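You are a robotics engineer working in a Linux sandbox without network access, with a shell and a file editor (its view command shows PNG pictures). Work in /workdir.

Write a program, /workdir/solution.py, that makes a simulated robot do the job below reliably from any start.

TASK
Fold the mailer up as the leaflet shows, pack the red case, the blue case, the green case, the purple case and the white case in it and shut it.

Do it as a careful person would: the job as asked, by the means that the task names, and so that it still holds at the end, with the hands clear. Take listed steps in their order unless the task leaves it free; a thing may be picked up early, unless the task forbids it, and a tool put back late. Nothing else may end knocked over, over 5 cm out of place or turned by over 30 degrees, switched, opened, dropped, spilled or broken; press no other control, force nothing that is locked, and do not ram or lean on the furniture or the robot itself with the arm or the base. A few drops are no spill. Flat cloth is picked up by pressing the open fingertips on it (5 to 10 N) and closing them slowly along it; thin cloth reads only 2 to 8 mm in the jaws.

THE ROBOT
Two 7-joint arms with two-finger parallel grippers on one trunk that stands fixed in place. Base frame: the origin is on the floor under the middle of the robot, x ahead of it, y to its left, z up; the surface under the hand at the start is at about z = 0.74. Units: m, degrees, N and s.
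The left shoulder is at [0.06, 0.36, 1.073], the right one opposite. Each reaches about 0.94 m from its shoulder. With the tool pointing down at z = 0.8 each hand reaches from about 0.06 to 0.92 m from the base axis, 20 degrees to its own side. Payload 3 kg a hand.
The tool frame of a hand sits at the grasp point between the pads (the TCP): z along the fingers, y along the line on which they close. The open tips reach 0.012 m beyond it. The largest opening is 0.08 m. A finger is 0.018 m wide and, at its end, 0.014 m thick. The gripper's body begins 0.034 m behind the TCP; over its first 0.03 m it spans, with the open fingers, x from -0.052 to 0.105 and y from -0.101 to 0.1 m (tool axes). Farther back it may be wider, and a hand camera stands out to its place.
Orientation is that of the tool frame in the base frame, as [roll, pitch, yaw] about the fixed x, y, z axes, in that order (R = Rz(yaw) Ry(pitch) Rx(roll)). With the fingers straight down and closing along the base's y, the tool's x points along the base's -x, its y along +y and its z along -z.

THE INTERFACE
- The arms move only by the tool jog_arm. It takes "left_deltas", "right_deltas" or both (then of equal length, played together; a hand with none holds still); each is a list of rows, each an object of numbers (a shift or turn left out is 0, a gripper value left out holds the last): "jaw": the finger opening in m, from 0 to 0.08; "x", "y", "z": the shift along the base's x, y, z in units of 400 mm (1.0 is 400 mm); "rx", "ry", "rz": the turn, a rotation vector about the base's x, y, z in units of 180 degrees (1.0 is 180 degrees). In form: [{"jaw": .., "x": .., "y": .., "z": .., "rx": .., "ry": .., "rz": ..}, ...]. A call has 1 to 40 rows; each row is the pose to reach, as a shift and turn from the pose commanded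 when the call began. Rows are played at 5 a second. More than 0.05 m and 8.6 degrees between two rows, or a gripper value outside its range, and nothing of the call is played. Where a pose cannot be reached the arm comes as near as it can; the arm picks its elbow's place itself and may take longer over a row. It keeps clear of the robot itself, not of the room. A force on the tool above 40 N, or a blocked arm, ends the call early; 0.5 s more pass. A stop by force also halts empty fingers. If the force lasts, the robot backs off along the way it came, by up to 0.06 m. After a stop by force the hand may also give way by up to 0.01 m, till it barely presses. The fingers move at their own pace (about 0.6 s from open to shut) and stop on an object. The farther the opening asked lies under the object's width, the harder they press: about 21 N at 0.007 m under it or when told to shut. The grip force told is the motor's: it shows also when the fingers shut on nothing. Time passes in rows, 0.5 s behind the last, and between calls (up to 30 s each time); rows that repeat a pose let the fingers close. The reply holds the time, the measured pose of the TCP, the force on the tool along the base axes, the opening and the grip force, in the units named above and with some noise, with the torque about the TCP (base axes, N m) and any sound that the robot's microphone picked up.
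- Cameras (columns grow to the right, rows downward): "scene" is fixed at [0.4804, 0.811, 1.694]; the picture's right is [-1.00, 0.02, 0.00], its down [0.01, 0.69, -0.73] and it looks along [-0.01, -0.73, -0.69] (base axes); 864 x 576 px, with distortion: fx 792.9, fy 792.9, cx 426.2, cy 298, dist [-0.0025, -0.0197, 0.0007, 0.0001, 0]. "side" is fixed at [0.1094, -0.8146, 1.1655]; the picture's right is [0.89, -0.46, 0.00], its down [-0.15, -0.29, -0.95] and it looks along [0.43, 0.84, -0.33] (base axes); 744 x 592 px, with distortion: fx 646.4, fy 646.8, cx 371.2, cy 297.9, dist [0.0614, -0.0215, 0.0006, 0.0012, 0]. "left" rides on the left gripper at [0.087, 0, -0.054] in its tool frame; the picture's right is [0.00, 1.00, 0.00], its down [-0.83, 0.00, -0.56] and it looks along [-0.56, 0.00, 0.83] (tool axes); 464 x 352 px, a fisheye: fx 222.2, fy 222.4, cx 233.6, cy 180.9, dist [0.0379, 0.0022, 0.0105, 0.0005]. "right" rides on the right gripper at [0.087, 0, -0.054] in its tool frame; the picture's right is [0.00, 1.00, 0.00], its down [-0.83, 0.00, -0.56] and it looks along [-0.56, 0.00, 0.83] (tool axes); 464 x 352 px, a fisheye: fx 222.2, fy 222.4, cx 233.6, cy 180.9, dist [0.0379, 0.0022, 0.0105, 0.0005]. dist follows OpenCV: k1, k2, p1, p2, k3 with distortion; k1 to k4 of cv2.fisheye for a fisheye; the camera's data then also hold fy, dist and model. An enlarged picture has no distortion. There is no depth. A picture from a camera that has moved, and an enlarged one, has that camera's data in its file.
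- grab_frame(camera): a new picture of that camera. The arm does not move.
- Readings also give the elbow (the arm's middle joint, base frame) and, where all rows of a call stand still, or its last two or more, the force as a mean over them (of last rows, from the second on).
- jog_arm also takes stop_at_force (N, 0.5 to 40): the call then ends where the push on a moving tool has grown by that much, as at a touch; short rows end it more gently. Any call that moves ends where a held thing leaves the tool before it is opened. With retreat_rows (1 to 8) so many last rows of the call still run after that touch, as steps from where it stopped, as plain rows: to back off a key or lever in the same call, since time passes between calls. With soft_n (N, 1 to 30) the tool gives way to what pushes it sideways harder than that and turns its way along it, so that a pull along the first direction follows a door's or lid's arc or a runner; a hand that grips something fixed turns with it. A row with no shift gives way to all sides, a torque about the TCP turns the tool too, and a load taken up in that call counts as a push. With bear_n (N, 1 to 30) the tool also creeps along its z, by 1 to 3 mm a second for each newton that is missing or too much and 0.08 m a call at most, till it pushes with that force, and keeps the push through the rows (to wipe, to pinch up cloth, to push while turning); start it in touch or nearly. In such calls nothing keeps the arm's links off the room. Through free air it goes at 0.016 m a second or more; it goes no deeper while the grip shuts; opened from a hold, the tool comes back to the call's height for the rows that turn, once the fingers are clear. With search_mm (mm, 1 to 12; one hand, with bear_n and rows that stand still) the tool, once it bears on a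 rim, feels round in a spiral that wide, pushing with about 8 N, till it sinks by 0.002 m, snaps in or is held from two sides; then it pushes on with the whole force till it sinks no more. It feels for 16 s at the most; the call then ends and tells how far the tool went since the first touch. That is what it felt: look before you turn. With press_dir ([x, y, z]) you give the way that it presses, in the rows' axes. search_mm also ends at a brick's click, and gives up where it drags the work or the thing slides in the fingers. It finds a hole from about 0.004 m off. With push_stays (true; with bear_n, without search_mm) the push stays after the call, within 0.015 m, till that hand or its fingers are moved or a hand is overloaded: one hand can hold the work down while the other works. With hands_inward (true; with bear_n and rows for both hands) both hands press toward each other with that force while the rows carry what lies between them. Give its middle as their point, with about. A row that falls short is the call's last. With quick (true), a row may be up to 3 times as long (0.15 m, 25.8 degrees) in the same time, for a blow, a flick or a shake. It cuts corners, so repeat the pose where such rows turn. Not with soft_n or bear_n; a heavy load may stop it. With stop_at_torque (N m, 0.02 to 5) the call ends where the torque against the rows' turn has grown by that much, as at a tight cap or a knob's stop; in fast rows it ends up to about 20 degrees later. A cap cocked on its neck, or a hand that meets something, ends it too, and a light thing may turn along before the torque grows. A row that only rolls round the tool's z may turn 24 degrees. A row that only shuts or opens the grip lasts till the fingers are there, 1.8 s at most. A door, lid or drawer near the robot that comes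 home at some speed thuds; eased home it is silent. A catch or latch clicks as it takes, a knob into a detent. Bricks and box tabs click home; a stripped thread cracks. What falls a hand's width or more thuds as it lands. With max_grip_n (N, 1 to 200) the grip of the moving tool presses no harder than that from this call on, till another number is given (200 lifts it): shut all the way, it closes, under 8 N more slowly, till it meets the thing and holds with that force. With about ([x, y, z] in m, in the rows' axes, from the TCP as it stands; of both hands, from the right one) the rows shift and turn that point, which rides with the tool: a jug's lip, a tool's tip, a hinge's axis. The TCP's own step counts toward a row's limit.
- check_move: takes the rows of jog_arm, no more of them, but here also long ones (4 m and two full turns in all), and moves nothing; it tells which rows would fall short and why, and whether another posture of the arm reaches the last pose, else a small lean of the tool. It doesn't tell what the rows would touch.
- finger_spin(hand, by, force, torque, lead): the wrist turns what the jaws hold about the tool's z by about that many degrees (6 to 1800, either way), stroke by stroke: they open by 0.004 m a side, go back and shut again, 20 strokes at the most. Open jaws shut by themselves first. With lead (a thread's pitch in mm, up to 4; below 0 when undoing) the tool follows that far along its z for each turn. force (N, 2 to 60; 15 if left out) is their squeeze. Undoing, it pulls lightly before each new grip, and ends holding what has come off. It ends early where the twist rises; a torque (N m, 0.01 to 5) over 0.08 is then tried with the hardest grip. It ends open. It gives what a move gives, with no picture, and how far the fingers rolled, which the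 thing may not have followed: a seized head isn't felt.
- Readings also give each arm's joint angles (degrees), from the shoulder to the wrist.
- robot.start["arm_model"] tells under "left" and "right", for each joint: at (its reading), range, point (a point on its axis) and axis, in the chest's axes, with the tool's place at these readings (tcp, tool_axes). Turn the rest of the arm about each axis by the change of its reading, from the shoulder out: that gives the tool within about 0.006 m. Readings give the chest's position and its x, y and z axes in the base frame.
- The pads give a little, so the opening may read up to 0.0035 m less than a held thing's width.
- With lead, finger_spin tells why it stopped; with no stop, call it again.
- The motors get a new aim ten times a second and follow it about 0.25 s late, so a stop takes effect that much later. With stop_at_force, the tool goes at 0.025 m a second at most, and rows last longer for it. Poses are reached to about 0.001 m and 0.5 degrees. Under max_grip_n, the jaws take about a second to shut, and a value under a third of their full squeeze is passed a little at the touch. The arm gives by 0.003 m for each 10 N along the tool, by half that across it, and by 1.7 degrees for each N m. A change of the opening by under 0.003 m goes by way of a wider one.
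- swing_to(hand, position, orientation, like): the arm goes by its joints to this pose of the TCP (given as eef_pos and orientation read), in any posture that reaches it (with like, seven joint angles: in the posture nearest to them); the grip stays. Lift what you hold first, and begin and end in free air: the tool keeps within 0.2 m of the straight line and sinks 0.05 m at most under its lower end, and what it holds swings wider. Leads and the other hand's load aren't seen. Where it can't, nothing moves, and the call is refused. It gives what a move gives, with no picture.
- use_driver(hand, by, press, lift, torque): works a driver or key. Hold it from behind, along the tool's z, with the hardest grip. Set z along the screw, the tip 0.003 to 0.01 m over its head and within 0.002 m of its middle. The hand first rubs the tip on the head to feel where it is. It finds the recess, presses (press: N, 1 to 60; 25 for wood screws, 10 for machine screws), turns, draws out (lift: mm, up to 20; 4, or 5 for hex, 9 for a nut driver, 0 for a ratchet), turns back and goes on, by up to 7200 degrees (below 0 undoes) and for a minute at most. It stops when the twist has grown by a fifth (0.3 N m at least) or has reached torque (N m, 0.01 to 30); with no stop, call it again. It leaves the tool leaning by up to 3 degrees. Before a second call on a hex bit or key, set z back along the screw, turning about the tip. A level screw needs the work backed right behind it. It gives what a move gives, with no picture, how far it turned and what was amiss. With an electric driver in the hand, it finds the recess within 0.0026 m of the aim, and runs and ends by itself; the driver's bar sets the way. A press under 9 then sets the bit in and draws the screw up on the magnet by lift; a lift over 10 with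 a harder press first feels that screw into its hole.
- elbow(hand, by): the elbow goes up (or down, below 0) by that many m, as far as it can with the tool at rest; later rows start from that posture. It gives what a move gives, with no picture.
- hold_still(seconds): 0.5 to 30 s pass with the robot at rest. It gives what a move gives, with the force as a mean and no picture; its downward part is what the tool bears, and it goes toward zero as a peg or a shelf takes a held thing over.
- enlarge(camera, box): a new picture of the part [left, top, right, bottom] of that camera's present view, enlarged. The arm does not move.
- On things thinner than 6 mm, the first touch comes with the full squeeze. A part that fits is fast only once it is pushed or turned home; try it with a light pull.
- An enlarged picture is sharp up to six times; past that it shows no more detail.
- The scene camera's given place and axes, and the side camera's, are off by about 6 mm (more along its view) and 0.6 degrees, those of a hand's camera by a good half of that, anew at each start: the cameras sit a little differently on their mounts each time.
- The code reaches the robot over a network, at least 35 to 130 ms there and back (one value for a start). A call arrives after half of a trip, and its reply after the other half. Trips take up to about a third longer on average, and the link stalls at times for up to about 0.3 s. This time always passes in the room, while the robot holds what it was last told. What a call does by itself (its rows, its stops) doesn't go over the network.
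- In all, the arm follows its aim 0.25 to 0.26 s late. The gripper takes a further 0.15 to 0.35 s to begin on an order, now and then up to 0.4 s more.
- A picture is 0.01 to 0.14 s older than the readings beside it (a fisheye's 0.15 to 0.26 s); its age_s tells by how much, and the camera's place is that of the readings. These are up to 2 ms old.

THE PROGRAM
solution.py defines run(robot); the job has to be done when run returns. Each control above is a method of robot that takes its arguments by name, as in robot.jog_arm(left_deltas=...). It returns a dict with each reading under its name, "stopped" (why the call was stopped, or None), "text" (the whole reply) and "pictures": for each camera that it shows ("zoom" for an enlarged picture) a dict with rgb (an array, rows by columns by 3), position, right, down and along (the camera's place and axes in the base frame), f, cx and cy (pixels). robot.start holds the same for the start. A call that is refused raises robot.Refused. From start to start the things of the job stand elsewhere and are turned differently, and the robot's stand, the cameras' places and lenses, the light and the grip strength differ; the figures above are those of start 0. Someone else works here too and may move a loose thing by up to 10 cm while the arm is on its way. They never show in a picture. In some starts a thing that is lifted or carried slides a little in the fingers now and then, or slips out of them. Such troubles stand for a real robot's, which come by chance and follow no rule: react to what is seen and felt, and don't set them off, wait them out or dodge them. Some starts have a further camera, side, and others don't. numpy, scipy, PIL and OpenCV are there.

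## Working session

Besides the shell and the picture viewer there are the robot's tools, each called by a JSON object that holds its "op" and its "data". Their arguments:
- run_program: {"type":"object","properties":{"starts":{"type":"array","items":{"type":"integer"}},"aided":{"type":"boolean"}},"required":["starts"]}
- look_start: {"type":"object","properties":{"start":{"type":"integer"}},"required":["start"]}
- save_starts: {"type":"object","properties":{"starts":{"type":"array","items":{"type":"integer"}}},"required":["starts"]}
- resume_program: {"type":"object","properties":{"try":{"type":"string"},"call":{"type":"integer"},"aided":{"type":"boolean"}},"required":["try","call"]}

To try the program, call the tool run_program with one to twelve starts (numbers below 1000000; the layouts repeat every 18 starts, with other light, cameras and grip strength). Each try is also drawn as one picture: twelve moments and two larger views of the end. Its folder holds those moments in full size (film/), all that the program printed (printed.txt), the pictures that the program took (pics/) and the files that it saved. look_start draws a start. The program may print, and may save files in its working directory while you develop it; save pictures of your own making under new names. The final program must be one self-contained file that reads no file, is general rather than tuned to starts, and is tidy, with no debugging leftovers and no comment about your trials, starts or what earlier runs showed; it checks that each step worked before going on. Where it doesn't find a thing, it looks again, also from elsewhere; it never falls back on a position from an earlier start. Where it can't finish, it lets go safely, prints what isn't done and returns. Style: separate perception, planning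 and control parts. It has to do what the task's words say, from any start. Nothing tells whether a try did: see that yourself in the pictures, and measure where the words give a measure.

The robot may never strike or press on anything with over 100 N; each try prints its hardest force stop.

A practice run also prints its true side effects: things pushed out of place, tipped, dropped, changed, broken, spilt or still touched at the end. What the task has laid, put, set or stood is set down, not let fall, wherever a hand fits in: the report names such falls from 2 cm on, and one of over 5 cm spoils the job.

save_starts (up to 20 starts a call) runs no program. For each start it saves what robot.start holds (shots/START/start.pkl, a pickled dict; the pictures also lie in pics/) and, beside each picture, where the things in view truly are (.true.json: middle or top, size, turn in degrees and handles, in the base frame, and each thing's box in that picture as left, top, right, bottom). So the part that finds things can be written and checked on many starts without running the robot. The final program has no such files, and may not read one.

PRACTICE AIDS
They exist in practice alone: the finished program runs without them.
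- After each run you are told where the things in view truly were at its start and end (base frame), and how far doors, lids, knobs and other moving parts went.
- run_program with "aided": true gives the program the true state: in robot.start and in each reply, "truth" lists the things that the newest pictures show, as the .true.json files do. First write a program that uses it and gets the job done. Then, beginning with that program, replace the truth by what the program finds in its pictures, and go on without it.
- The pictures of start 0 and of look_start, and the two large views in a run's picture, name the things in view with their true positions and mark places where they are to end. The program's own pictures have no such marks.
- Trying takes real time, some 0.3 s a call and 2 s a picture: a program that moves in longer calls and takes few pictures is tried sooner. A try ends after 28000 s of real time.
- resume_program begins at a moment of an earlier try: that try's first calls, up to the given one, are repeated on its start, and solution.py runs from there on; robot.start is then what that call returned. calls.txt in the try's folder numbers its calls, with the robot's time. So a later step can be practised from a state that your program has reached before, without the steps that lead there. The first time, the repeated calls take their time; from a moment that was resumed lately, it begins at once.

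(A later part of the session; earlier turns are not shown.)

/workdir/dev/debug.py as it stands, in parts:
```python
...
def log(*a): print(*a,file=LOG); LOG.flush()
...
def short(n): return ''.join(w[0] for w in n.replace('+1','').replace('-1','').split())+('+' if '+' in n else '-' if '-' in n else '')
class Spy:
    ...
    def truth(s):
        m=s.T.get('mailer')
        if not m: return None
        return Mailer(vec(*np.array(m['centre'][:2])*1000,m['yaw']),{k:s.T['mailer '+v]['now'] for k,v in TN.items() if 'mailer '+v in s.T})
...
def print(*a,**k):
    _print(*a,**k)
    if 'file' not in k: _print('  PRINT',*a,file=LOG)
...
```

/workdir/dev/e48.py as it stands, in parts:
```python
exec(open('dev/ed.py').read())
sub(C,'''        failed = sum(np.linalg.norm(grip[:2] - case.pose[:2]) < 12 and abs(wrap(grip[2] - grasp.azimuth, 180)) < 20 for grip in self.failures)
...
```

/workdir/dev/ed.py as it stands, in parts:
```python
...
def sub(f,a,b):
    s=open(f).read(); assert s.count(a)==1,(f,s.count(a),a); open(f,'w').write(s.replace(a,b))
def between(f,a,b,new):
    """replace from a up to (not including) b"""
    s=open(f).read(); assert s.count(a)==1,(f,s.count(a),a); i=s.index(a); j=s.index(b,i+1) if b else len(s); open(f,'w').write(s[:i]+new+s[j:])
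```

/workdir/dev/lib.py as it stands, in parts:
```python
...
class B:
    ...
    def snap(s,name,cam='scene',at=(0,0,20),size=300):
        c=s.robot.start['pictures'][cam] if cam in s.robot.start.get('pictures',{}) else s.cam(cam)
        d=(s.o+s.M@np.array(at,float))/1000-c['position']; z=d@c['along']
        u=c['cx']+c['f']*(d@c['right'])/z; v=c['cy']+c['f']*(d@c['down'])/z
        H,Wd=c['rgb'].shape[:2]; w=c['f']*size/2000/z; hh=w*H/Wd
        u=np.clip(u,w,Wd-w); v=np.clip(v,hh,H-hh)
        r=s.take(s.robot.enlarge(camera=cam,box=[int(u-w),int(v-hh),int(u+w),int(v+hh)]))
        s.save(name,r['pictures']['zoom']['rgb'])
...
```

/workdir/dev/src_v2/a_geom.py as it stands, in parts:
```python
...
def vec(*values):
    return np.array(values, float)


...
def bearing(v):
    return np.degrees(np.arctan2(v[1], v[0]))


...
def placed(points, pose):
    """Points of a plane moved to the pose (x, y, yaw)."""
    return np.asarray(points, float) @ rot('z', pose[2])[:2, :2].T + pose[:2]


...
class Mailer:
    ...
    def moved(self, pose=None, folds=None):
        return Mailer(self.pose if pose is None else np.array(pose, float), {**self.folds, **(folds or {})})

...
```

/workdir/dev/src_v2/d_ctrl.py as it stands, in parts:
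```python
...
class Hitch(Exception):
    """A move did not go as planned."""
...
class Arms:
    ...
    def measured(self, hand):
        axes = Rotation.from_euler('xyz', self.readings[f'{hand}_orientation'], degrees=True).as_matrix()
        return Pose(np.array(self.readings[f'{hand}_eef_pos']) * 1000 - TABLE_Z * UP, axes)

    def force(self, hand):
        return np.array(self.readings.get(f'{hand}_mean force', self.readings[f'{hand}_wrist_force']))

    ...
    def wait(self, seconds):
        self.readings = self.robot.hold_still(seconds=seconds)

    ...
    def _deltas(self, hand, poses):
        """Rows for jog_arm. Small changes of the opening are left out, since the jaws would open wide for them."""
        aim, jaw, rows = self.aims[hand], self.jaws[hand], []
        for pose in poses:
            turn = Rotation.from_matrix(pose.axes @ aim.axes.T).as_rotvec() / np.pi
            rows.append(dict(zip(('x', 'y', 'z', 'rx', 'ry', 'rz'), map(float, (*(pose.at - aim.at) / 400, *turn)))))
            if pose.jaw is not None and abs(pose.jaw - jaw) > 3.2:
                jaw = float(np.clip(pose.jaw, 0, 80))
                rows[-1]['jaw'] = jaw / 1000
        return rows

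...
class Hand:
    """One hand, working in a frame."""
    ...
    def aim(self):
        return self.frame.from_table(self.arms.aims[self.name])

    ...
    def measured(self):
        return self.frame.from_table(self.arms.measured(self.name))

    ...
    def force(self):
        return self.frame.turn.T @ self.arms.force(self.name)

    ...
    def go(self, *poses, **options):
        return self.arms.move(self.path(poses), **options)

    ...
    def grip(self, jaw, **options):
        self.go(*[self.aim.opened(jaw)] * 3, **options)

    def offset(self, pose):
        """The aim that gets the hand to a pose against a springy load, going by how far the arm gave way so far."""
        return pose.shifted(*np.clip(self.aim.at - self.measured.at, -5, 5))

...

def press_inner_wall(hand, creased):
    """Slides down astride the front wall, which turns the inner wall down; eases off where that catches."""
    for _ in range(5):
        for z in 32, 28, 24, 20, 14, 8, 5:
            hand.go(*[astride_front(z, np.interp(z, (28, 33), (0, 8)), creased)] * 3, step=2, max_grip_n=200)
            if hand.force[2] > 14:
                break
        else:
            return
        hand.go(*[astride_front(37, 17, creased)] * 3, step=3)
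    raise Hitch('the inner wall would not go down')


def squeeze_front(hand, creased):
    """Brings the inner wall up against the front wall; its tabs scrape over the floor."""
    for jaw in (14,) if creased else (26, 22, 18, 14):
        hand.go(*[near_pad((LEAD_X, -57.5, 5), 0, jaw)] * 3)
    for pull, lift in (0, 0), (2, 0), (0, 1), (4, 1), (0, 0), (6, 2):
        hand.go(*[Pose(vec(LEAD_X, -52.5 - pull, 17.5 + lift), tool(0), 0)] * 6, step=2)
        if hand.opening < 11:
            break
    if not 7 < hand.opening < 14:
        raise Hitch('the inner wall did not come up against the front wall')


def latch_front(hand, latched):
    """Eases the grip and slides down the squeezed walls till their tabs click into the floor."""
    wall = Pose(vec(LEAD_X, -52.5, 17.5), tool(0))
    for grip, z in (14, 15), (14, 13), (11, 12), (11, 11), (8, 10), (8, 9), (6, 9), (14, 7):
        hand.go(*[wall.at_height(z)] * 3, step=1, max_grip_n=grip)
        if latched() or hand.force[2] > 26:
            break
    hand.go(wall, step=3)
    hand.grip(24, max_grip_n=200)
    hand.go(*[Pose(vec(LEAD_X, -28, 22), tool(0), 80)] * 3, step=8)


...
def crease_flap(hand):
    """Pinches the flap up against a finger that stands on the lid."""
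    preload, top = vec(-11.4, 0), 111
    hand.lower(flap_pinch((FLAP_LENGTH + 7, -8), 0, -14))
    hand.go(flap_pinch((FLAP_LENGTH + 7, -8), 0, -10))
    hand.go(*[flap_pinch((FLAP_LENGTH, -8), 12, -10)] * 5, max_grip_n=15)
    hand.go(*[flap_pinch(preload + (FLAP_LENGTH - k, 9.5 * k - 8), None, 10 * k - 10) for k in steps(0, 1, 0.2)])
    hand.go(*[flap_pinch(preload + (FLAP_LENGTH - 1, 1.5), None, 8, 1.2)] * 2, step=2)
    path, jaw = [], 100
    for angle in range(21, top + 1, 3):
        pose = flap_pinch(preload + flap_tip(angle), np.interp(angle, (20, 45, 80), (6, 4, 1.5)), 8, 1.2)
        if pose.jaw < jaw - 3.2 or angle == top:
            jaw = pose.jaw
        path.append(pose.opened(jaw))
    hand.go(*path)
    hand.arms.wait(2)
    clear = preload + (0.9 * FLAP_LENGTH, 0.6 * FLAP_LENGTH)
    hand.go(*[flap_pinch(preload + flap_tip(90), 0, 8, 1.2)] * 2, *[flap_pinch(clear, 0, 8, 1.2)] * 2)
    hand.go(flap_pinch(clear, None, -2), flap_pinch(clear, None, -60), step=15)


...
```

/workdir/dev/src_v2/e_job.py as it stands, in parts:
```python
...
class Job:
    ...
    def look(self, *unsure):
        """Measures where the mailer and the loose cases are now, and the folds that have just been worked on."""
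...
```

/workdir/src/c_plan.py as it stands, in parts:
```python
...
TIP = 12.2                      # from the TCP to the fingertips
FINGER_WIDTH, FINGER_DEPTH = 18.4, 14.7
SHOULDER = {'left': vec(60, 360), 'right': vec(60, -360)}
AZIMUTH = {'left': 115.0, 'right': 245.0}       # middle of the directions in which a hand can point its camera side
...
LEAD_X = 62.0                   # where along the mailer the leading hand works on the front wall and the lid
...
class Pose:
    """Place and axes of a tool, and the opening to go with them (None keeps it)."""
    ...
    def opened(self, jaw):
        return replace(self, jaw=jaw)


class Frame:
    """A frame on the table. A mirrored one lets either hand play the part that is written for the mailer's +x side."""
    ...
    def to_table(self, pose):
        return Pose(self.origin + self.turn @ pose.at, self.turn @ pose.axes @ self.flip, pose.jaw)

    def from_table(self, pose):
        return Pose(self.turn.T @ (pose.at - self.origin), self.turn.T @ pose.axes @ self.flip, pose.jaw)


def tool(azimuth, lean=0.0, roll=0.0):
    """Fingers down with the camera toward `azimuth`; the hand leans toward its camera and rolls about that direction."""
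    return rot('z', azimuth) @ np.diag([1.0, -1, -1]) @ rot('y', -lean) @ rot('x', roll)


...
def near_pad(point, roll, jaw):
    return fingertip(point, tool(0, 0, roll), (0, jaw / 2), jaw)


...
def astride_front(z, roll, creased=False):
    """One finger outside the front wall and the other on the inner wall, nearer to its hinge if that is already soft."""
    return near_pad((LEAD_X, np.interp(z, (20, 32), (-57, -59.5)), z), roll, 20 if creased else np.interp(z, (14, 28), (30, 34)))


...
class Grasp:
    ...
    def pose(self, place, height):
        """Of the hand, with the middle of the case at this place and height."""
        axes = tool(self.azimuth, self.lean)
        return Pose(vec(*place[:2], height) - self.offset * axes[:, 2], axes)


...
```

View /tmp/m.png

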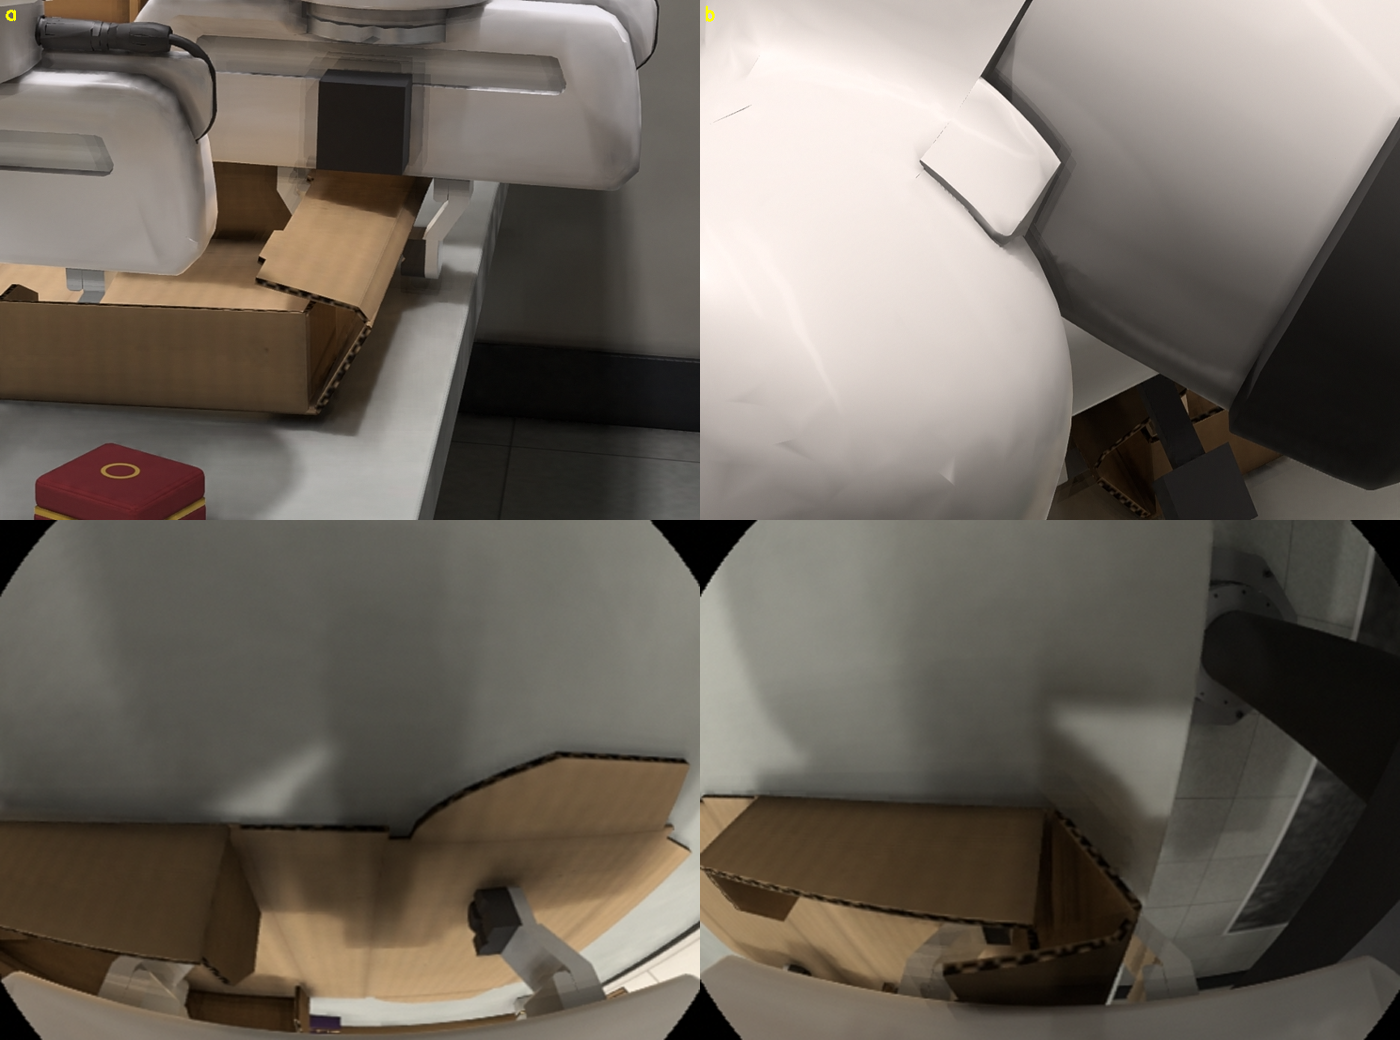

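{"op": "resume_program", "data": {"try": "099_start110", "call": 143, "aided": true}}

```text
start 110: the program ran to its end; ended at 348 s after 8 calls; force stops 0; side effects: parcel is still touched; parcel front is still touched; parcel lid is still touched; parcel inner is still touched; picture: runs/103_start110/film.png
truly, at the start (base frame, m): mailer middle [0.475, 0.051, 0.741], turned -59.0 degrees; red case middle [0.431, 0.257, 0.753], turned 66.0 degrees; mailer inside top [0.477, 0.052, 0.743], turned -59.0 degrees; blue case middle [0.532, 0.301, 0.753], turned 43.0 degrees; green case middle [0.66, 0.266, 0.753], turned 142.0 degrees; purple case middle [0.492, -0.165, 0.753], turned 76.0 degrees; white case middle [0.705, -0.128, 0.753], turned -162.0 degrees; mailer right side middle [0.535, -0.048, 0.741], turned to 0.0 degrees (shut 90.0, open 0.0); mailer right front ear middle [0.469, -0.087, 0.741], turned to 0.0 degrees (shut 90.0, open 0.0); mailer right back ear middle [0.598, -0.009, 0.741], turned to 0.0 degrees (shut 90.0, open 0.0); claw ring pattern middle [0.561, 0.487, 0.766], turned -99.0 degrees; mailer left lid wing middle [0.548, 0.217, 0.741], turned to 0.0 degrees (shut 90.0, open 0.0); wooden cloth tray middle [0.564, -0.32, 0.76], turned -90.0 degrees; mailer right lid wing middle [0.656, 0.036, 0.741], turned to 0.0 degrees (shut 90.0, open 0.0); mailer front wall middle [0.411, 0.012, 0.741], turned to -0.0 degrees (shut 90.0, open 0.0); mailer left back ear middle [0.48, 0.188, 0.741], turned to 0.0 degrees (shut 90.0, open 0.0)
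truly, at the end (base frame, m): mailer middle [0.445, 0.051, 0.741], turned -90.0 degrees; red case middle [0.431, 0.257, 0.753], turned 66.0 degrees; blue case middle [0.532, 0.301, 0.753], turned 43.0 degrees; green case middle [0.66, 0.266, 0.753], turned 142.0 degrees; purple case middle [0.492, -0.165, 0.753], turned 76.0 degrees; white case middle [0.705, -0.128, 0.753], turned -162.0 degrees; mailer right front ear middle [0.391, -0.022, 0.76], turned to 89.0 degrees (shut 90.0, open 0.0); mailer left back ear middle [0.498, 0.126, 0.76], turned to 92.0 degrees (shut 90.0, open 0.0); mailer right side middle [0.445, -0.045, 0.76], turned to 90.3 degrees (shut 90.0, open 0.0); mailer front wall middle [0.386, 0.051, 0.76], turned to 82.1 degrees (shut 90.0, open 0.0); mailer back wall middle [0.52, 0.051, 0.741], turned to 0.1 degrees (shut 90.0, open 0.0); mailer wall top middle [0.386, 0.051, 0.78], turned to 62.0 degrees (shut 90.0, open 0.0); mailer inner wall middle [0.407, 0.051, 0.785], turned to 25.8 degrees (shut 90.0, open 0.0); mailer left lid wing middle [0.593, 0.156, 0.741], turned to 0.2 degrees (shut 90.0, open 0.0); mailer lid middle [0.59, 0.051, 0.741], turned to -0.1 degrees (shut 90.0, open 0.0); mailer left side middle [0.445, 0.148, 0.76], turned to 90.4 degrees (shut 90.0, open 0.0)
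truly, parts that move: mailer right side turns from 90 (shut) to 0 (open) degrees: 0 at the start, 0 to 157.1 on the way, 90.3 at the end; mailer right front ear turns from 90 (shut) to 0 (open) degrees: 0 at the start, -68.2 to 146.2 on the way, 89 at the end; mailer right back ear turns from 90 (shut) to 0 (open) degrees: 0 at the start, -68.1 to 159.6 on the way, 92.1 at the end; mailer left lid wing turns from 90 (shut) to 0 (open) degrees: 0 at the start, 0 to 0.2 on the way, 0.2 at the end; mailer right lid wing turns from 90 (shut) to 0 (open) degrees: 0 at the start, 0 to 0 on the way, -0 at the end; mailer front wall turns from 90 (shut) to 0 (open) degrees: -0 at the start, -0 to 91.2 on the way, 82.1 at the end; mailer left back ear turns from 90 (shut) to 0 (open) degrees: 0 at the start, -70.3 to 159.4 on the way, 92 at the end; mailer lid turns from 90 (shut) to 0 (open) degrees: -0 at the start, -0.1 to -0 on the way, -0.1 at the end
[445.  51. -90.] fw=82 wt=62 iw=26 bw=0 l=-0 s+=90 fe+=89 be-=92 w-=0
left [-63.8  85.6  15.9] [-1.8 -1.6 23.5] 0.0799 0.1 [-21.2, 44.1, 40.6, 126.7, -52.5, 24.4, -30.6]
right [ 62.  -45.6  16. ] [ 0.3 -4.1  1.6] 0.0307 2.8 [-1.7, 38.7, 40.0, 132.4, -57.9, 28.4, -3.3]
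```

```bash
cd /workdir; cat > dev/x_probe2.py <<'EOF'

def run(robot):
    global SPY
    SPY=Spy(robot,0); SPY.job=job=Job(SPY); arms=job.arms
    for c in 'left','right','side': SPY.grab_frame(camera=c)
    arms.wait(0.5); m=SPY.truth(); job.mailer=m
    me=arms.measured('right'); want=astride_front(37,17); yaw=bearing(me.axes[:,0])
    o=me.at[:2]-placed(want.at[:2],(0,0,yaw)); fr=Frame((*o,yaw),1)
    log('true',m.pose,'frame',o,yaw,'dz',me.at[2]-want.at[2], 'hand in true frame',Frame(m.pose).from_table(me).at,'want',want.at, {k:round(v) for k,v in m.folds.items()})
    arms.aims['right']=fr.to_table(want).opened(None); arms.jaws['right']=34
    hand=Hand(arms,'right',fr)
    for z in 32, 28, 24, 20, 14, 8, 5:
        hand.go(*[astride_front(z, np.interp(z, (28, 33), (0, 8)))] * 3, step=2, max_grip_n=200)
        if z>10: SPY.snap(str(z),'side',(0,-50,30),200)
EOF
./mk dev 4 dev/x_probe2.py
```

```text
(no output)
```

{"op": "resume_program", "data": {"try": "099_start110", "call": 136, "aided": true}}

```text
start 110: the program ran to its end; ended at 349 s after 21 calls; force stops 0; side effects: parcel is still touched; parcel inner is still touched; parcel lid is still touched; picture: runs/104_start110/film.png
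truly, at the start (base frame, m): mailer middle [0.475, 0.051, 0.741], turned -59.0 degrees; red case middle [0.431, 0.257, 0.753], turned 66.0 degrees; mailer inside top [0.477, 0.052, 0.743], turned -59.0 degrees; blue case middle [0.532, 0.301, 0.753], turned 43.0 degrees; green case middle [0.66, 0.266, 0.753], turned 142.0 degrees; purple case middle [0.492, -0.165, 0.753], turned 76.0 degrees; white case middle [0.705, -0.128, 0.753], turned -162.0 degrees; mailer right side middle [0.535, -0.048, 0.741], turned to 0.0 degrees (shut 90.0, open 0.0); mailer right front ear middle [0.469, -0.087, 0.741], turned to 0.0 degrees (shut 90.0, open 0.0); mailer right back ear middle [0.598, -0.009, 0.741], turned to 0.0 degrees (shut 90.0, open 0.0); claw ring pattern middle [0.561, 0.487, 0.766], turned -99.0 degrees; mailer left lid wing middle [0.548, 0.217, 0.741], turned to 0.0 degrees (shut 90.0, open 0.0); wooden cloth tray middle [0.564, -0.32, 0.76], turned -90.0 degrees; mailer right lid wing middle [0.656, 0.036, 0.741], turned to 0.0 degrees (shut 90.0, open 0.0); mailer front wall middle [0.411, 0.012, 0.741], turned to -0.0 degrees (shut 90.0, open 0.0); mailer left back ear middle [0.48, 0.188, 0.741], turned to 0.0 degrees (shut 90.0, open 0.0)
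truly, at the end (base frame, m): mailer middle [0.445, 0.051, 0.741], turned -90.0 degrees; red case middle [0.431, 0.257, 0.753], turned 66.0 degrees; blue case middle [0.532, 0.301, 0.753], turned 43.0 degrees; green case middle [0.66, 0.266, 0.753], turned 142.0 degrees; purple case middle [0.492, -0.165, 0.753], turned 76.0 degrees; white case middle [0.705, -0.128, 0.753], turned -162.0 degrees; mailer left back ear middle [0.498, 0.126, 0.76], turned to 92.0 degrees (shut 90.0, open 0.0); mailer right side middle [0.445, -0.045, 0.76], turned to 90.4 degrees (shut 90.0, open 0.0); mailer inner wall middle [0.405, 0.051, 0.762], turned to 49.9 degrees (shut 90.0, open 0.0); mailer front wall middle [0.388, 0.051, 0.76], turned to 90.0 degrees (shut 90.0, open 0.0); mailer wall top middle [0.392, 0.051, 0.778], turned to 97.5 degrees (shut 90.0, open 0.0); mailer back wall middle [0.52, 0.051, 0.741], turned to 0.1 degrees (shut 90.0, open 0.0); mailer left lid wing middle [0.593, 0.156, 0.741], turned to 0.2 degrees (shut 90.0, open 0.0); mailer lid middle [0.59, 0.051, 0.741], turned to -0.1 degrees (shut 90.0, open 0.0); mailer left side middle [0.445, 0.148, 0.76], turned to 90.4 degrees (shut 90.0, open 0.0); mailer right back ear middle [0.497, -0.024, 0.76], turned to 92.1 degrees (shut 90.0, open 0.0)
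truly, parts that move: mailer right side turns from 90 (shut) to 0 (open) degrees: 0 at the start, 0 to 157.1 on the way, 90.4 at the end; mailer right front ear turns from 90 (shut) to 0 (open) degrees: 0 at the start, -68.2 to 146.2 on the way, 89.5 at the end; mailer right back ear turns from 90 (shut) to 0 (open) degrees: 0 at the start, -68.1 to 159.6 on the way, 92.1 at the end; mailer left lid wing turns from 90 (shut) to 0 (open) degrees: 0 at the start, 0 to 0.2 on the way, 0.2 at the end; mailer right lid wing turns from 90 (shut) to 0 (open) degrees: 0 at the start, 0 to 0 on the way, -0 at the end; mailer front wall turns from 90 (shut) to 0 (open) degrees: -0 at the start, -0 to 91.2 on the way, 90 at the end; mailer left back ear turns from 90 (shut) to 0 (open) degrees: 0 at the start, -70.3 to 159.4 on the way, 92 at the end; mailer lid turns from 90 (shut) to 0 (open) degrees: -0 at the start, -0.1 to -0 on the way, -0.1 at the end
```

```bash
cd /workdir; cat runs/104*/log.txt | cut -c1-400; python3 - <<'EOF'
import cv2,glob,numpy as np
f=sorted(glob.glob('/workdir/runs/104_start110/s_*.png'))
im=[cv2.resize(cv2.imread(x),(500,400),interpolation=cv2.INTER_AREA) for x in f]; im+=[im[0]*0]*(6-len(im))
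cv2.imwrite('/tmp/m.png',np.vstack([np.hstack(im[:3]),np.hstack(im[3:])]))
EOF
```

```text
4 335s wait |l y114.8 F24 |r y-9.5 F4 | fw=91 wt=70 iw=6 s+=89 fe+=91 be-=92 M445.0,51.0,-90 t0
true [445.  51. -90.] frame [444.   51.8] -90.80000000000001 dz 0.5627629969644943 hand in true frame [ 60.5 -48.7  54.2] want [ 62.  -46.8  53.6] {'front wall': 91, 'wall top': 70, 'inner wall': 6, 'back wall': 0, 'lid': 0, 'side+1': 89, 'front ear+1': 91, 'back ear-1': 92, 'wing-1': 0}
5 337s  |l y85.4 F24 |r 63,-43.4,47.2 F-0,-1,5 j33.6/0 | wt=89 iw=8
8 339s  |l y85.4 F24 |r 63,-41.0,42.0 F-1,-2,6 j33.8/0 | wt=98 iw=12
11 341s  |l y85.4 F24 |r 63,-40.1,39.6 F0,-1,7 j33.8/0 | iw=15
14 342s  |l y85.4 F24 |r 63,-39.5,34.8 F-0,-2,8 j33.9/0 | iw=22
17 344s  |l y85.5 F23 |r 63,-41.1,29.9 F0,-3,9 j30.3/2 | iw=34
20 347s  |l y85.7 F24 |r 63,-43.0,22.5 F1,-1,6 j30.4/1 | iw=48 LEFT5
21 349s  |l y85.7 F23 |r 63,-41.8,16.4 F1,2,2 j30.4/2 | 
```

View /tmp/m.png

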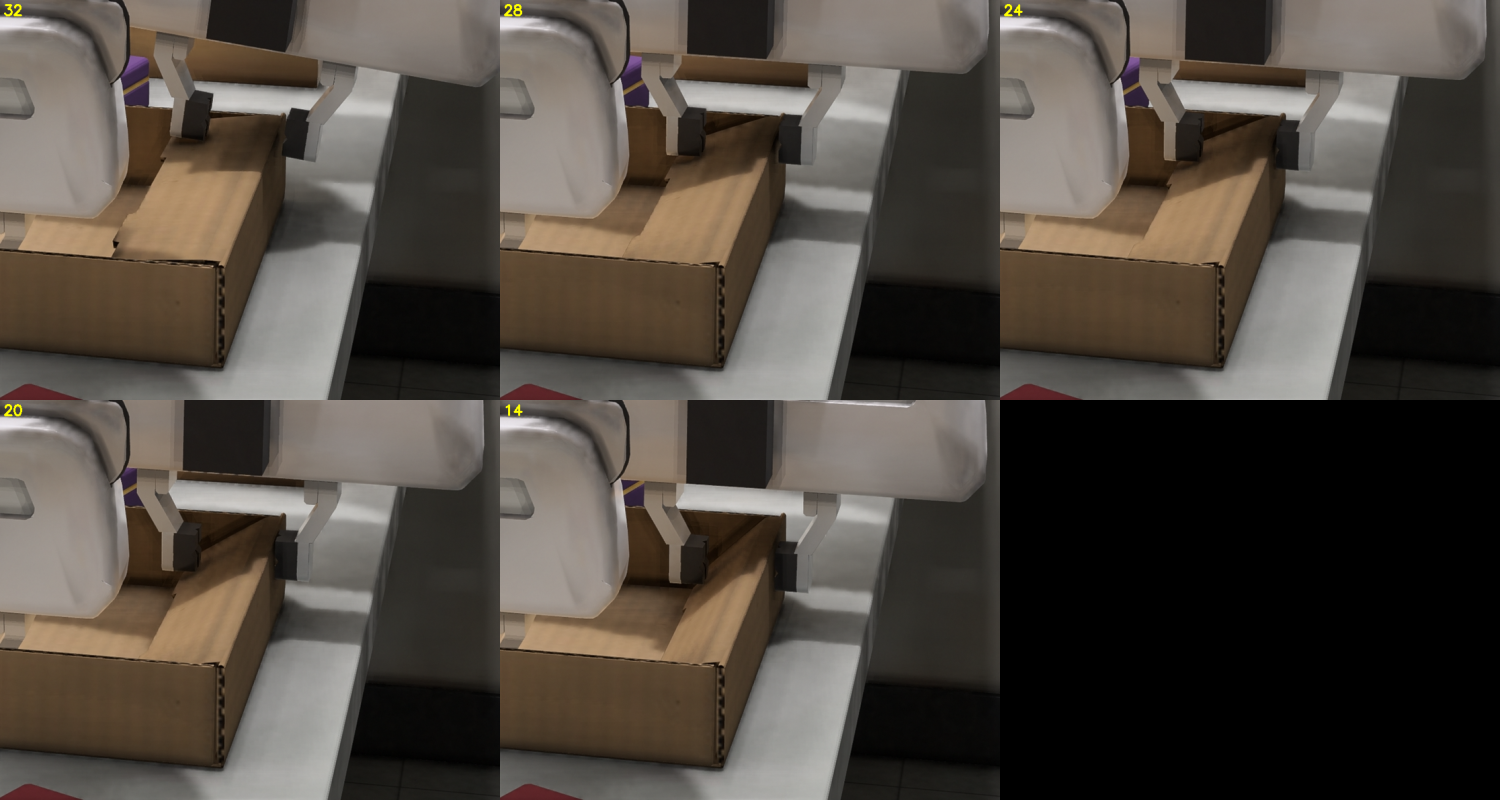

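```bash
cd /workdir; grep -hE '(press_inner_wall|squeeze_front|latch_front).*LEFT' runs/0[6-9]*/log.txt runs/1*/log.txt | sed -E 's/\|[lr] y[0-9.-]+ F[0-9]+ //; s/^[0-9]+ [0-9]+s //; s/<[a-z_]+//' | awk '{print $1,$3,$5,$NF}' | sort | column -c 200 | head -70; echo; grep -lE 'squeeze_front' runs/0[6-9]*/log.txt runs/1*/log.txt | wc -l; ./lg 093_start64 4 | sed -E 's/\|[lr] y[0-9.]+ F[0-9]+ //' | sed -n 16,30p
```

```text
75
147 363s raise_front<fold_front |l 61,-47.7,54.6 F0,-3,2 j33.4/0 | wt=68 iw=5 fe-=98
148 365s press_inner_wall<fold_front |l 61,-44.9,48.6 F1,-2,4 j33.3/0 | wt=86 iw=8 fe-=94
149 367s press_inner_wall<fold_front |l 62,-41.9,42.7 F0,-1,6 j34.2/0 | wt=98 iw=11
150 369s press_inner_wall<fold_front |l 61,-41.3,39.7 F0,-1,8 j33.5/0 | iw=16
151 370s press_inner_wall<fold_front |l 61,-41.1,35.6 F-0,-0,8 j33.4/0 | iw=23
152 372s press_inner_wall<fold_front |l 62,-42.9,27.7 F0,0,4 j23.7/10 | iw=48 fe-=92 M1.1,2.7,-92 t0 LEFT6
153 374s press_inner_wall<fold_front |l 62,-40.7,21.1 F0,-2,2 j38.9/25 | fw=82 wt=81 fe-=89
154 376s press_inner_wall<fold_front |l 61,-41.2,17.6 F1,-4,3 j36.2/23 | wt=76 iw=59
155 377s squeeze_front<fold_front |l 62,-43.7,15.5 F0,-0,0 j30.0/24 | wt=57 iw=87
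156 378s squeeze_front<fold_front |l 62,-44.2,15.4 F2,-2,0 j28.8/24 | fw=84 wt=49 iw=97
157 380s squeeze_front<fold_front |l 61,-45.4,15.5 F-0,3,0 j28.5/23 | wt=47 iw=100 M0.2,-0.1,-91 t0
158 381s squeeze_front<fold_front |l 61,-45.8,16.2 F-3,5,-0 j27.7/22 | iw=102
159 383s squeeze_front<fold_front |l 60,-47.0,16.8 F-3,7,-0 j26.8/24 | wt=40 iw=108
160 385s squeeze_front<fold_front |l 59,-48.8,16.8 F-4,10,-0 j26.9/24 | wt=37 iw=111 M-0.8,-1.8,-90 t1
161 386s squeeze_front<fold_front |l 59,-47.4,18.0 F-5,9,0 j26.5/23 | bash: column: command not found
```

```bash
cd /workdir; python3 - <<'EOF'
import glob,re
for f in sorted(glob.glob('runs/*/log.txt')):
    if int(f[5:8])<66: continue
    o=[]
    for l in open(f):
        m=re.match(r'\d+ \d+s (press_inner_wall|squeeze_front)',l)
        if m:
            j=re.search(r' j([\d.]+)/(\d+)',l); L=re.search(r'LEFT\d+|passed',l)
            o.append(f"{m[1][0]}{float(j[1]):.0f}/{j[2]}"+(f'*{L[0][4:]}' if L else ''))
    if o: print(f[5:-8].replace('_start',':'),' '.join(o[3:14]))
EOF
```

```text
Traceback (most recent call last):
  File "<stdin>", line 9, in <module>
TypeError: 'NoneType' object is not subscriptable
```

```bash
cd /workdir; cat > dev/jw.py <<'EOF'
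import glob,re,sys
for f in sorted(glob.glob('runs/*/log.txt')):
    if int(f[5:8])<int(sys.argv[1]): continue
    o=[]
    for l in open(f):
        m=re.match(r'\d+ \d+s (press_inner_wall|squeeze_front)',l); j=re.search(r' j(-?[\d.]+)/(-?\d+)',l)
        if m and j:
            L=re.search(r'LEFT\d+|passed|held thing left',l)
            o.append(f"{m[1][0]}{float(j[1]):.0f}/{j[2]}"+(f'*{L[0][4:]}' if L else ''))
    if o: print(f[5:-8].replace('_start',':'),' '.join(o[3:14]))
EOF
python3 dev/jw.py 72
```

```text
073:10 p35/0 p30/3 p30/3 p30/3 s25/5* thing left s26/1 s21/18 s28/0* thing left s9/42
073:13 p34/1 p29/5 p33/0* thing left p30/2 p30/2 s26/3 s24/12 s20/10 s15/4 s9/30
073:19 p34/0 p30/1* thing left p30/1 p30/1 s27/4 s24/14 s11/12* thing left s18/1 s9/40
073:20 p34/2 p31/1* thing left p30/1* thing left p30/2 p31/3 s40/1* thing left s25/12 s21/17 s16/12 s9/28
073:23 p34/0 p31/3 p30/1* thing left p30/1 p30/2 s41/1* thing left s25/11 s22/12 s16/7 s9/21
073:7 p34/0 p30/1* thing left p30/1 p30/1 s26/3 s24/14 s19/7 s14/0* thing left s9/43
077:24 p34/0 p31/2*6 p30/1 p30/1 s27/1 s24/7 s22/13 s18/14 s9/24
077:26 p34/1 p30/1*6 p30/1 p30/2 s27/4 s23/8 s20/8 s15/4 s9/36
077:29 p34/1 p31/3 p31/5 p31/3 s27/3*3 s24/15 s22/24 s18/28 s9/44
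077:33 p34/0 p30/2 p30/1 p30/1 s27/2 s24/11 s22/19 s18/21 s9/34
078:27 p34/0 p30/1*6 p30/1 p30/2 s26/1*3 s37/0 s20/6*3 s16/16 s9/41
078:28 p34/0 p30/1*6 p30/1 p30/2 s41/1 s24/12 s19/8 s12/10*3 s9/30
078:30 p34/0 p30/3 p31/4 p30/3 s26/2*2 s26/3*1 s24/11 s22/22 s17/16 s9/42
078:32 p34/0 p31/4 p30/1*5 p30/1 s26/1*3 s23/4 s20/8 s17/0*3 s9/30
078:33 p34/0 p31/1 p32/7 p31/3 s28/6*3 s24/10 s22/18 s18/20 s9/33
078:34 p34/0 p31/4 p31/4 p31/4 s40/2*3 s25/8 s23/17 s22/15 s16/16 s9/17
078:35 p34/0 p31/2 p31/2 p31/3 s26/3*3 s24/12 s22/19 s17/11 s9/38
078:36 p34/0 p31/2 p31/4 p31/3 s26/0*3 s24/12 s22/19 s16/10 s9/40
080:30 p34/0 p31/2*6 p30/1 p30/2 s26/3*3 s24/14 s20/13 s15/6 s9/42
080:34 p34/0 p31/3 p32/4 p32/4 s27/3 s24/8 s23/17 s23/17 s22/17 s19/17 s19/17
080:35 p34/0 p30/1*6 p30/1 p30/2 s27/3 s24/13 s21/14 s16/8 s9/38
080:37 p34/0 p32/1*6 p30/4*2 p30/5 p28/7 s29/1*3 s17/17*3 s20/12 s17/2*3 s9/35
080:38 p34/0 p31/4*6 p30/2 p30/2*4 s25/7*3 s25/3 s20/13 s16/9 s9/31
080:39 p34/0 p30/2 p30/2 p31/3 s27/7 s24/11 s20/12 s15/6 s9/35
080:43 p34/0 p30/1*6 p30/2 p30/2 s30/25 s20/9*3 s17/18 s16/14 s9/40
080:49 p33/0 p31/1*6 p30/2 p31/1 s27/3 s25/11 s20/11 s15/6 s9/29
082:39 p34/0 p31/2*6 p28/2*2 p31/4 p31/4 s30/1*3 s24/13 s20/11 s15/6 s9/35
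082:40 p34/1 p31/1 p31/4 p31/3 s41/1*3 s24/12 s22/17 s19/20 s9/35
082:41 p34/0 p31/3*6 p30/2*3 p31/4 p31/3 s32/9*3 s24/8 s21/14 s17/12 s9/27
082:61 p34/0 p31/1 p31/3 p31/3 s26/3*3 s24/10*3 s21/18 s15/13 s9/45
083:40 p34/0 p31/3 p31/3 p30/2*4 s28/1 s25/13 s21/14 s17/14 s9/35
083:54 p34/0 p43/0*6 p30/1 p30/1 s26/4*3 s21/8 s19/7 s14/0*3 s9/34
083:55 p33/0 p38/3*5 p30/1 p30/1 p30/2 s26/2*3 s24/11 s21/17 s16/10 s9/45
083:56 p34/0 p31/1 p31/2 p31/1 s25/4 s24/8 s22/16 s17/15 s9/31
083:57 p34/0 p30/2 p31/4 p30/3 s27/3 s24/7 s22/18 s19/19 s9/34
083:58 p34/0 p31/1*6 p31/2 p31/2 s24/4 s24/8 s20/13 s14/0*3 s9/32
083:59 p34/0 p30/2 p30/2 p30/1 s27/4 s24/11 s22/18 s18/19 s9/38
083:60 p34/0 p30/2 p31/4 p31/3 s40/1*3 s24/7 s22/21 s18/17 s9/43
083:62 p35/0 p30/1*6 p30/1 p30/2 s27/2 s24/12 s26/5*3 s16/13 s9/40
083:63 p34/0 p30/1*6 p30/2 p30/2 s26/2 s24/12 s20/12 s15/7 s9/35
084:64 p34/0 p30/0*6 p30/1 p31/2 s28/7 s24/8 s19/8 s9/13*3 s9/27
084:65 p34/0 p31/2 p31/3 p31/3 s38/4*3 s25/13 s21/15 s16/12 s9/38
084:66 p34/0 p30/2 p30/2 p30/2 s27/5 s24/12 s22/18 s16/11 s9/34
084:68 p35/0 p30/2 p32/4*1 p31/2 p31/2 s42/1*3 s25/9 s22/15 s19/17 s9/26
084:69 p34/0 p31/2 p32/3 p32/3 s27/2*3 s24/8 s21/13 s18/16 s9/33
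084:71 p34/0 p31/3 p31/2 p31/2 s41/2*3 s24/14 s20/11 s17/2*3 s9/38
092:64 p34/0 p31/5*5 p32/5*2 p31/4*3 p30/2*5 p30/2 p30/2 s26/1 s24/12 s20/9 s16/12
092:65 p34/1 p31/2 p31/3 p31/3 s26/2*3 s24/10 s21/16 s17/19 s9/38
092:66 p34/0 p30/2 p31/2 p31/2 s36/2*3 s24/11 s21/15 s16/12 s9/34
092:68 p34/1 p31/2 p31/2 p31/3 s23/18*3 s25/8 s24/14 s21/21 s20/21 s9/20
093:64 p33/0 p24/10*6 p39/25 p36/23 s30/24 s29/24 s28/23 s28/22 s27/24 s27/24 s26/23
093:66 p34/0 p31/3 p31/3 p30/1*4 s26/0 s25/11 s22/19 s17/18 s9/34
093:68 p34/1 p32/4*6 p30/1*6 p30/1 s27/3 s25/10 s22/14 s18/14 s9/26
093:71 p34/0 p30/3 p30/2 p30/2 s26/2*3 s24/11 s20/14 s16/18 s9/38
097:64 p34/0 p32/5*6 p45/1 p32/11 s28/14 s26/18 s22/14 s19/21 s19/21 s9/27 p20/1
097:67 p34/0 p30/2*6 p44/1 p32/9 s26/4 s24/11 s22/20 s16/10 s9/36
097:70 p34/0 p30/1 p45/1 p35/16 s31/17 s28/25 s27/24 s27/23 s26/27 s26/26 s26/25
098:64 p34/0 p48/2 p39/23 s28/18 s25/11 s22/16 s14/0*3 s9/27
098:66 p34/1 p48/2 p32/10 s41/1*3 s24/7 s21/14 s15/4 s9/34
098:68 p34/0 p49/1 p40/26 s40/26 s39/25 s31/24 s29/21 s28/23 s28/21 s27/24 s26/23
098:70 p34/0 p48/2 p39/28 s39/27 s31/22 s28/25 s28/23 s26/28 s26/26 s26/26 s26/25
100:108 p34/0 p30/1 p31/2 p30/2 s26/0*3 s23/7 s20/17 s15/9 s9/44
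100:110 p34/0 p31/4 p31/3 p31/3 s40/1*3 s24/8 s23/17 s19/19 s9/28
```

```bash
cd /workdir; grep -E 'passed' runs/0[7-9]*/log.txt runs/1*/log.txt | grep -v PRINT | cut -c6-220 | tail -20; echo; grep -h 'Looking again' runs/08[0-9]*/printed.txt runs/09[0-3]*/printed.txt runs/099*/printed.txt | sed -E 's/row [0-9]+//' | cut -c1-100 | sort | uniq -c | sort -rn; ls -d runs/08[0-9]* runs/09[0-3]* runs/099* | wc -l
```

```text
073_start19/log.txt:375 871s lower_lid<shut |l -62,-28.5,86.8 F-0,1,1 j80.1/0 |r 79,-21.9,120.8 F-1,0,5 j13.8/0 | f=64 be-=98 w-=92 M-1.6,-11.6,-64 t0 stopped in row 5 (right hand): passed its at 52 N 
073_start23/log.txt:254 637s crease_flap<flap |l 40,172.1,26.9 F1,0,4 j33.4/0 | l=2 f=42 stopped in row 28 (left hand): passed its at 40 N 
073_start23/log.txt:270 673s crease_flap<flap |l 40,167.5,28.2 F1,5,3 j36.0/0 |r y-56.4 F3 | bw=-4 f=107 M1.6,-2.9,-89 t1 stopped in row 31 (left hand): passed its at 40 N 
088_start4/log.txt:111 214s lower_case<_exp |r 410,-201.0,52.3 F-0,-0,0 j36.4/37 |  stopped in row 4 (right hand): passed its at 40 N 
088_start4/log.txt:X stopped in row 4 (right hand): the force on the tool passed its limit at 40 N (the readings are from after the stop); the commanded pose is now the measured one
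093_start64/log.txt:234 541s squeeze_front<fold_front |l 62,-51.5,16.5 F0,2,-0 j15.2/3 |r y85.7 F24 | wt=58 M0.7,-1.2,-92 t0 stopped in row 3 (right hand): passed its at 40 N 

     29 Looking again: a pose was out of reach
     22 Looking again: the finger slipped over the edge of the card
     19 Looking again: something was in the way of the fingers
     16 Looking again: the purple case was not where it had been seen
     15 Looking again: something was in the way of the case
     14 Looking again: forced drop
      6 Looking again: the inner wall would not go down
      5 Looking again: stopped in  (right hand): the held thing left the tool; the commanded pose is now the
      5 Looking again: stopped in  (left hand): the held thing left the tool; the commanded pose is now the 
      3 Looking again: the inner wall did not come up against the front wall
      2 Looking again: stopped in  (right hand): the force on the tool passed its limit at 40 N (the reading
      1 Looking again: the fingers did not close on the case alone
61
```

```bash
cd /workdir; cat > dev/x_look.py <<'EOF'

_ff=Job.fold_front
def _fold_front(self):
    folds={'front wall': 90, 'wall top': 82, 'inner wall': 97}
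    self.mailer=self.mailer.moved(folds=folds); self.look(*folds); _ff(self)
Job.fold_front=_fold_front
EOF
cat > dev/e49.py <<'EOF'
exec(open('dev/ed.py').read())
between(D,'def press_inner_wall(','def latch_front(','''def press_inner_wall(hand, creased):
    """Slides down astride the front wall, which turns the inner wall down to the floor; eases off where it catches on the way."""
    for _ in range(5):
        for z in 32, 28, 24, 20, 14, 8, 5:
            hand.go_then_grip(astride_front(z, np.interp(z, (28, 33), (0, 8)), creased))
            if hand.force[2] > 14:
                break
        if z < 10:
            return
        hand.go(*[astride_front(37, 17, creased)] * 3, step=3)
    raise Hitch('the inner wall would not go down')


def squeeze_front(hand, creased):
    """Brings the inner wall up against the front wall; its tabs scrape over the floor."""
    for jaw in (14,) if creased else (26, 22, 18, 14):
        hand.go_then_grip(near_pad((LEAD_X, -57.5, hand.aim.at[2] - TIP), 0, jaw))
    for pull, lift in (0, 0), (2, 0), (0, 1), (4, 1), (0, 0), (6, 2):
        hand.go(*[Pose(vec(LEAD_X, -52.5 - pull, 17.5 + lift), tool(0), 0)] * 6, step=2)
        if hand.opening < 11:
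            break
    if not 7 < hand.opening < 14:
        raise Hitch('the inner wall did not come up against the front wall')


''')
sub(D,'''    def offset(self, pose):''','''    def go_then_grip(self, pose):
        """Keeps a slow move apart from the closing, since card that gives way between closing fingers cuts a move short."""
        self.go(*[pose.opened(None)] * 3, step=2, max_grip_n=200)
        if abs(pose.jaw - self.arms.jaws[self.name]) > JAW_STEP:
            self.grip(pose.jaw)

    def offset(self, pose):''')
sub(D,"abs(pose.jaw - jaw) > 3.2","abs(pose.jaw - jaw) > JAW_STEP")
sub(D,"pose.jaw < jaw - 3.2","pose.jaw < jaw - JAW_STEP")
sub(C,"SHOULDER = {","JAW_STEP = 3.2                  # the least change of the opening that the jaws make directly\nSHOULDER = {")
EOF
cat dev/ed.py; python3 dev/e49.py; grep -n 'def latch_front' src/d_ctrl.py; ./mk dev 4 100_start110 4 dev/x_look.py
```

```text
B,C,D,J,A='src/b_see.py','src/c_plan.py','src/d_ctrl.py','src/e_job.py','src/a_geom.py'
def sub(f,a,b):
    s=open(f).read(); assert s.count(a)==1,(f,s.count(a),a); open(f,'w').write(s.replace(a,b))
def between(f,a,b,new):
    """replace from a up to (not including) b"""
    s=open(f).read(); assert s.count(a)==1,(f,s.count(a),a); i=s.index(a); j=s.index(b,i+1) if b else len(s); open(f,'w').write(s[:i]+new+s[j:])
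411:def latch_front(hand, latched):
resume /workdir/runs/100_start110 call 140
```

{"op": "resume_program", "data": {"try": "099_start110", "call": 160, "aided": true}}

```text
start 110: the program ran to its end; ended at 511 s after 67 calls; force stops 0; side effects: none; picture: runs/105_start110/film.png
truly, at the start (base frame, m): mailer middle [0.475, 0.051, 0.741], turned -59.0 degrees; red case middle [0.431, 0.257, 0.753], turned 66.0 degrees; mailer inside top [0.477, 0.052, 0.743], turned -59.0 degrees; blue case middle [0.532, 0.301, 0.753], turned 43.0 degrees; green case middle [0.66, 0.266, 0.753], turned 142.0 degrees; purple case middle [0.492, -0.165, 0.753], turned 76.0 degrees; white case middle [0.705, -0.128, 0.753], turned -162.0 degrees; mailer right side middle [0.535, -0.048, 0.741], turned to 0.0 degrees (shut 90.0, open 0.0); mailer right front ear middle [0.469, -0.087, 0.741], turned to 0.0 degrees (shut 90.0, open 0.0); mailer right back ear middle [0.598, -0.009, 0.741], turned to 0.0 degrees (shut 90.0, open 0.0); claw ring pattern middle [0.561, 0.487, 0.766], turned -99.0 degrees; mailer left lid wing middle [0.548, 0.217, 0.741], turned to 0.0 degrees (shut 90.0, open 0.0); wooden cloth tray middle [0.564, -0.32, 0.76], turned -90.0 degrees; mailer right lid wing middle [0.656, 0.036, 0.741], turned to 0.0 degrees (shut 90.0, open 0.0); mailer front wall middle [0.411, 0.012, 0.741], turned to -0.0 degrees (shut 90.0, open 0.0); mailer left back ear middle [0.48, 0.188, 0.741], turned to 0.0 degrees (shut 90.0, open 0.0)
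truly, at the end (base frame, m): mailer middle [0.446, 0.047, 0.741], turned -90.0 degrees; red case middle [0.431, 0.257, 0.753], turned 66.0 degrees; mailer inside top [0.448, 0.047, 0.743], turned -90.0 degrees; blue case middle [0.532, 0.301, 0.753], turned 43.0 degrees; green case middle [0.66, 0.266, 0.753], turned 142.0 degrees; purple case middle [0.492, -0.165, 0.753], turned 76.0 degrees; white case middle [0.705, -0.128, 0.753], turned -162.0 degrees; mailer left side middle [0.446, 0.144, 0.76], turned to 90.2 degrees (shut 90.0, open 0.0); mailer left front ear middle [0.393, 0.121, 0.76], turned to 89.5 degrees (shut 90.0, open 0.0); mailer right side middle [0.446, -0.049, 0.76], turned to 90.2 degrees (shut 90.0, open 0.0); mailer left back ear middle [0.499, 0.123, 0.76], turned to 91.9 degrees (shut 90.0, open 0.0); mailer wall top middle [0.393, 0.047, 0.779], turned to 80.3 degrees (shut 90.0, open 0.0); mailer right back ear middle [0.499, -0.028, 0.76], turned to 92.0 degrees (shut 90.0, open 0.0); mailer inner wall middle [0.397, 0.047, 0.762], turned to 98.5 degrees (shut 90.0, open 0.0); mailer front wall middle [0.39, 0.047, 0.76], turned to 89.3 degrees (shut 90.0, open 0.0); mailer back wall middle [0.522, 0.047, 0.742], turned to 0.0 degrees (shut 90.0, open 0.0)
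truly, parts that move: mailer right side turns from 90 (shut) to 0 (open) degrees: 0 at the start, 0 to 90.4 on the way, 90.2 at the end; mailer right front ear turns from 90 (shut) to 0 (open) degrees: 0 at the start, 0 to 89.5 on the way, 89.5 at the end; mailer right back ear turns from 90 (shut) to 0 (open) degrees: 0 at the start, 0 to 92 on the way, 92 at the end; mailer left lid wing turns from 90 (shut) to 0 (open) degrees: 0 at the start, 0 to 0.2 on the way, 0.2 at the end; mailer right lid wing turns from 90 (shut) to 0 (open) degrees: 0 at the start, 0 to 0 on the way, 0 at the end; mailer front wall turns from 90 (shut) to 0 (open) degrees: -0 at the start, -0 to 90 on the way, 89.3 at the end; mailer left back ear turns from 90 (shut) to 0 (open) degrees: 0 at the start, 0 to 92 on the way, 91.9 at the end; mailer back wall turns from 90 (shut) to 0 (open) degrees: 2.8 at the start, -0 to 2.8 on the way, 0 at the end
Looking again: the inner wall did not come up against the front wall
```

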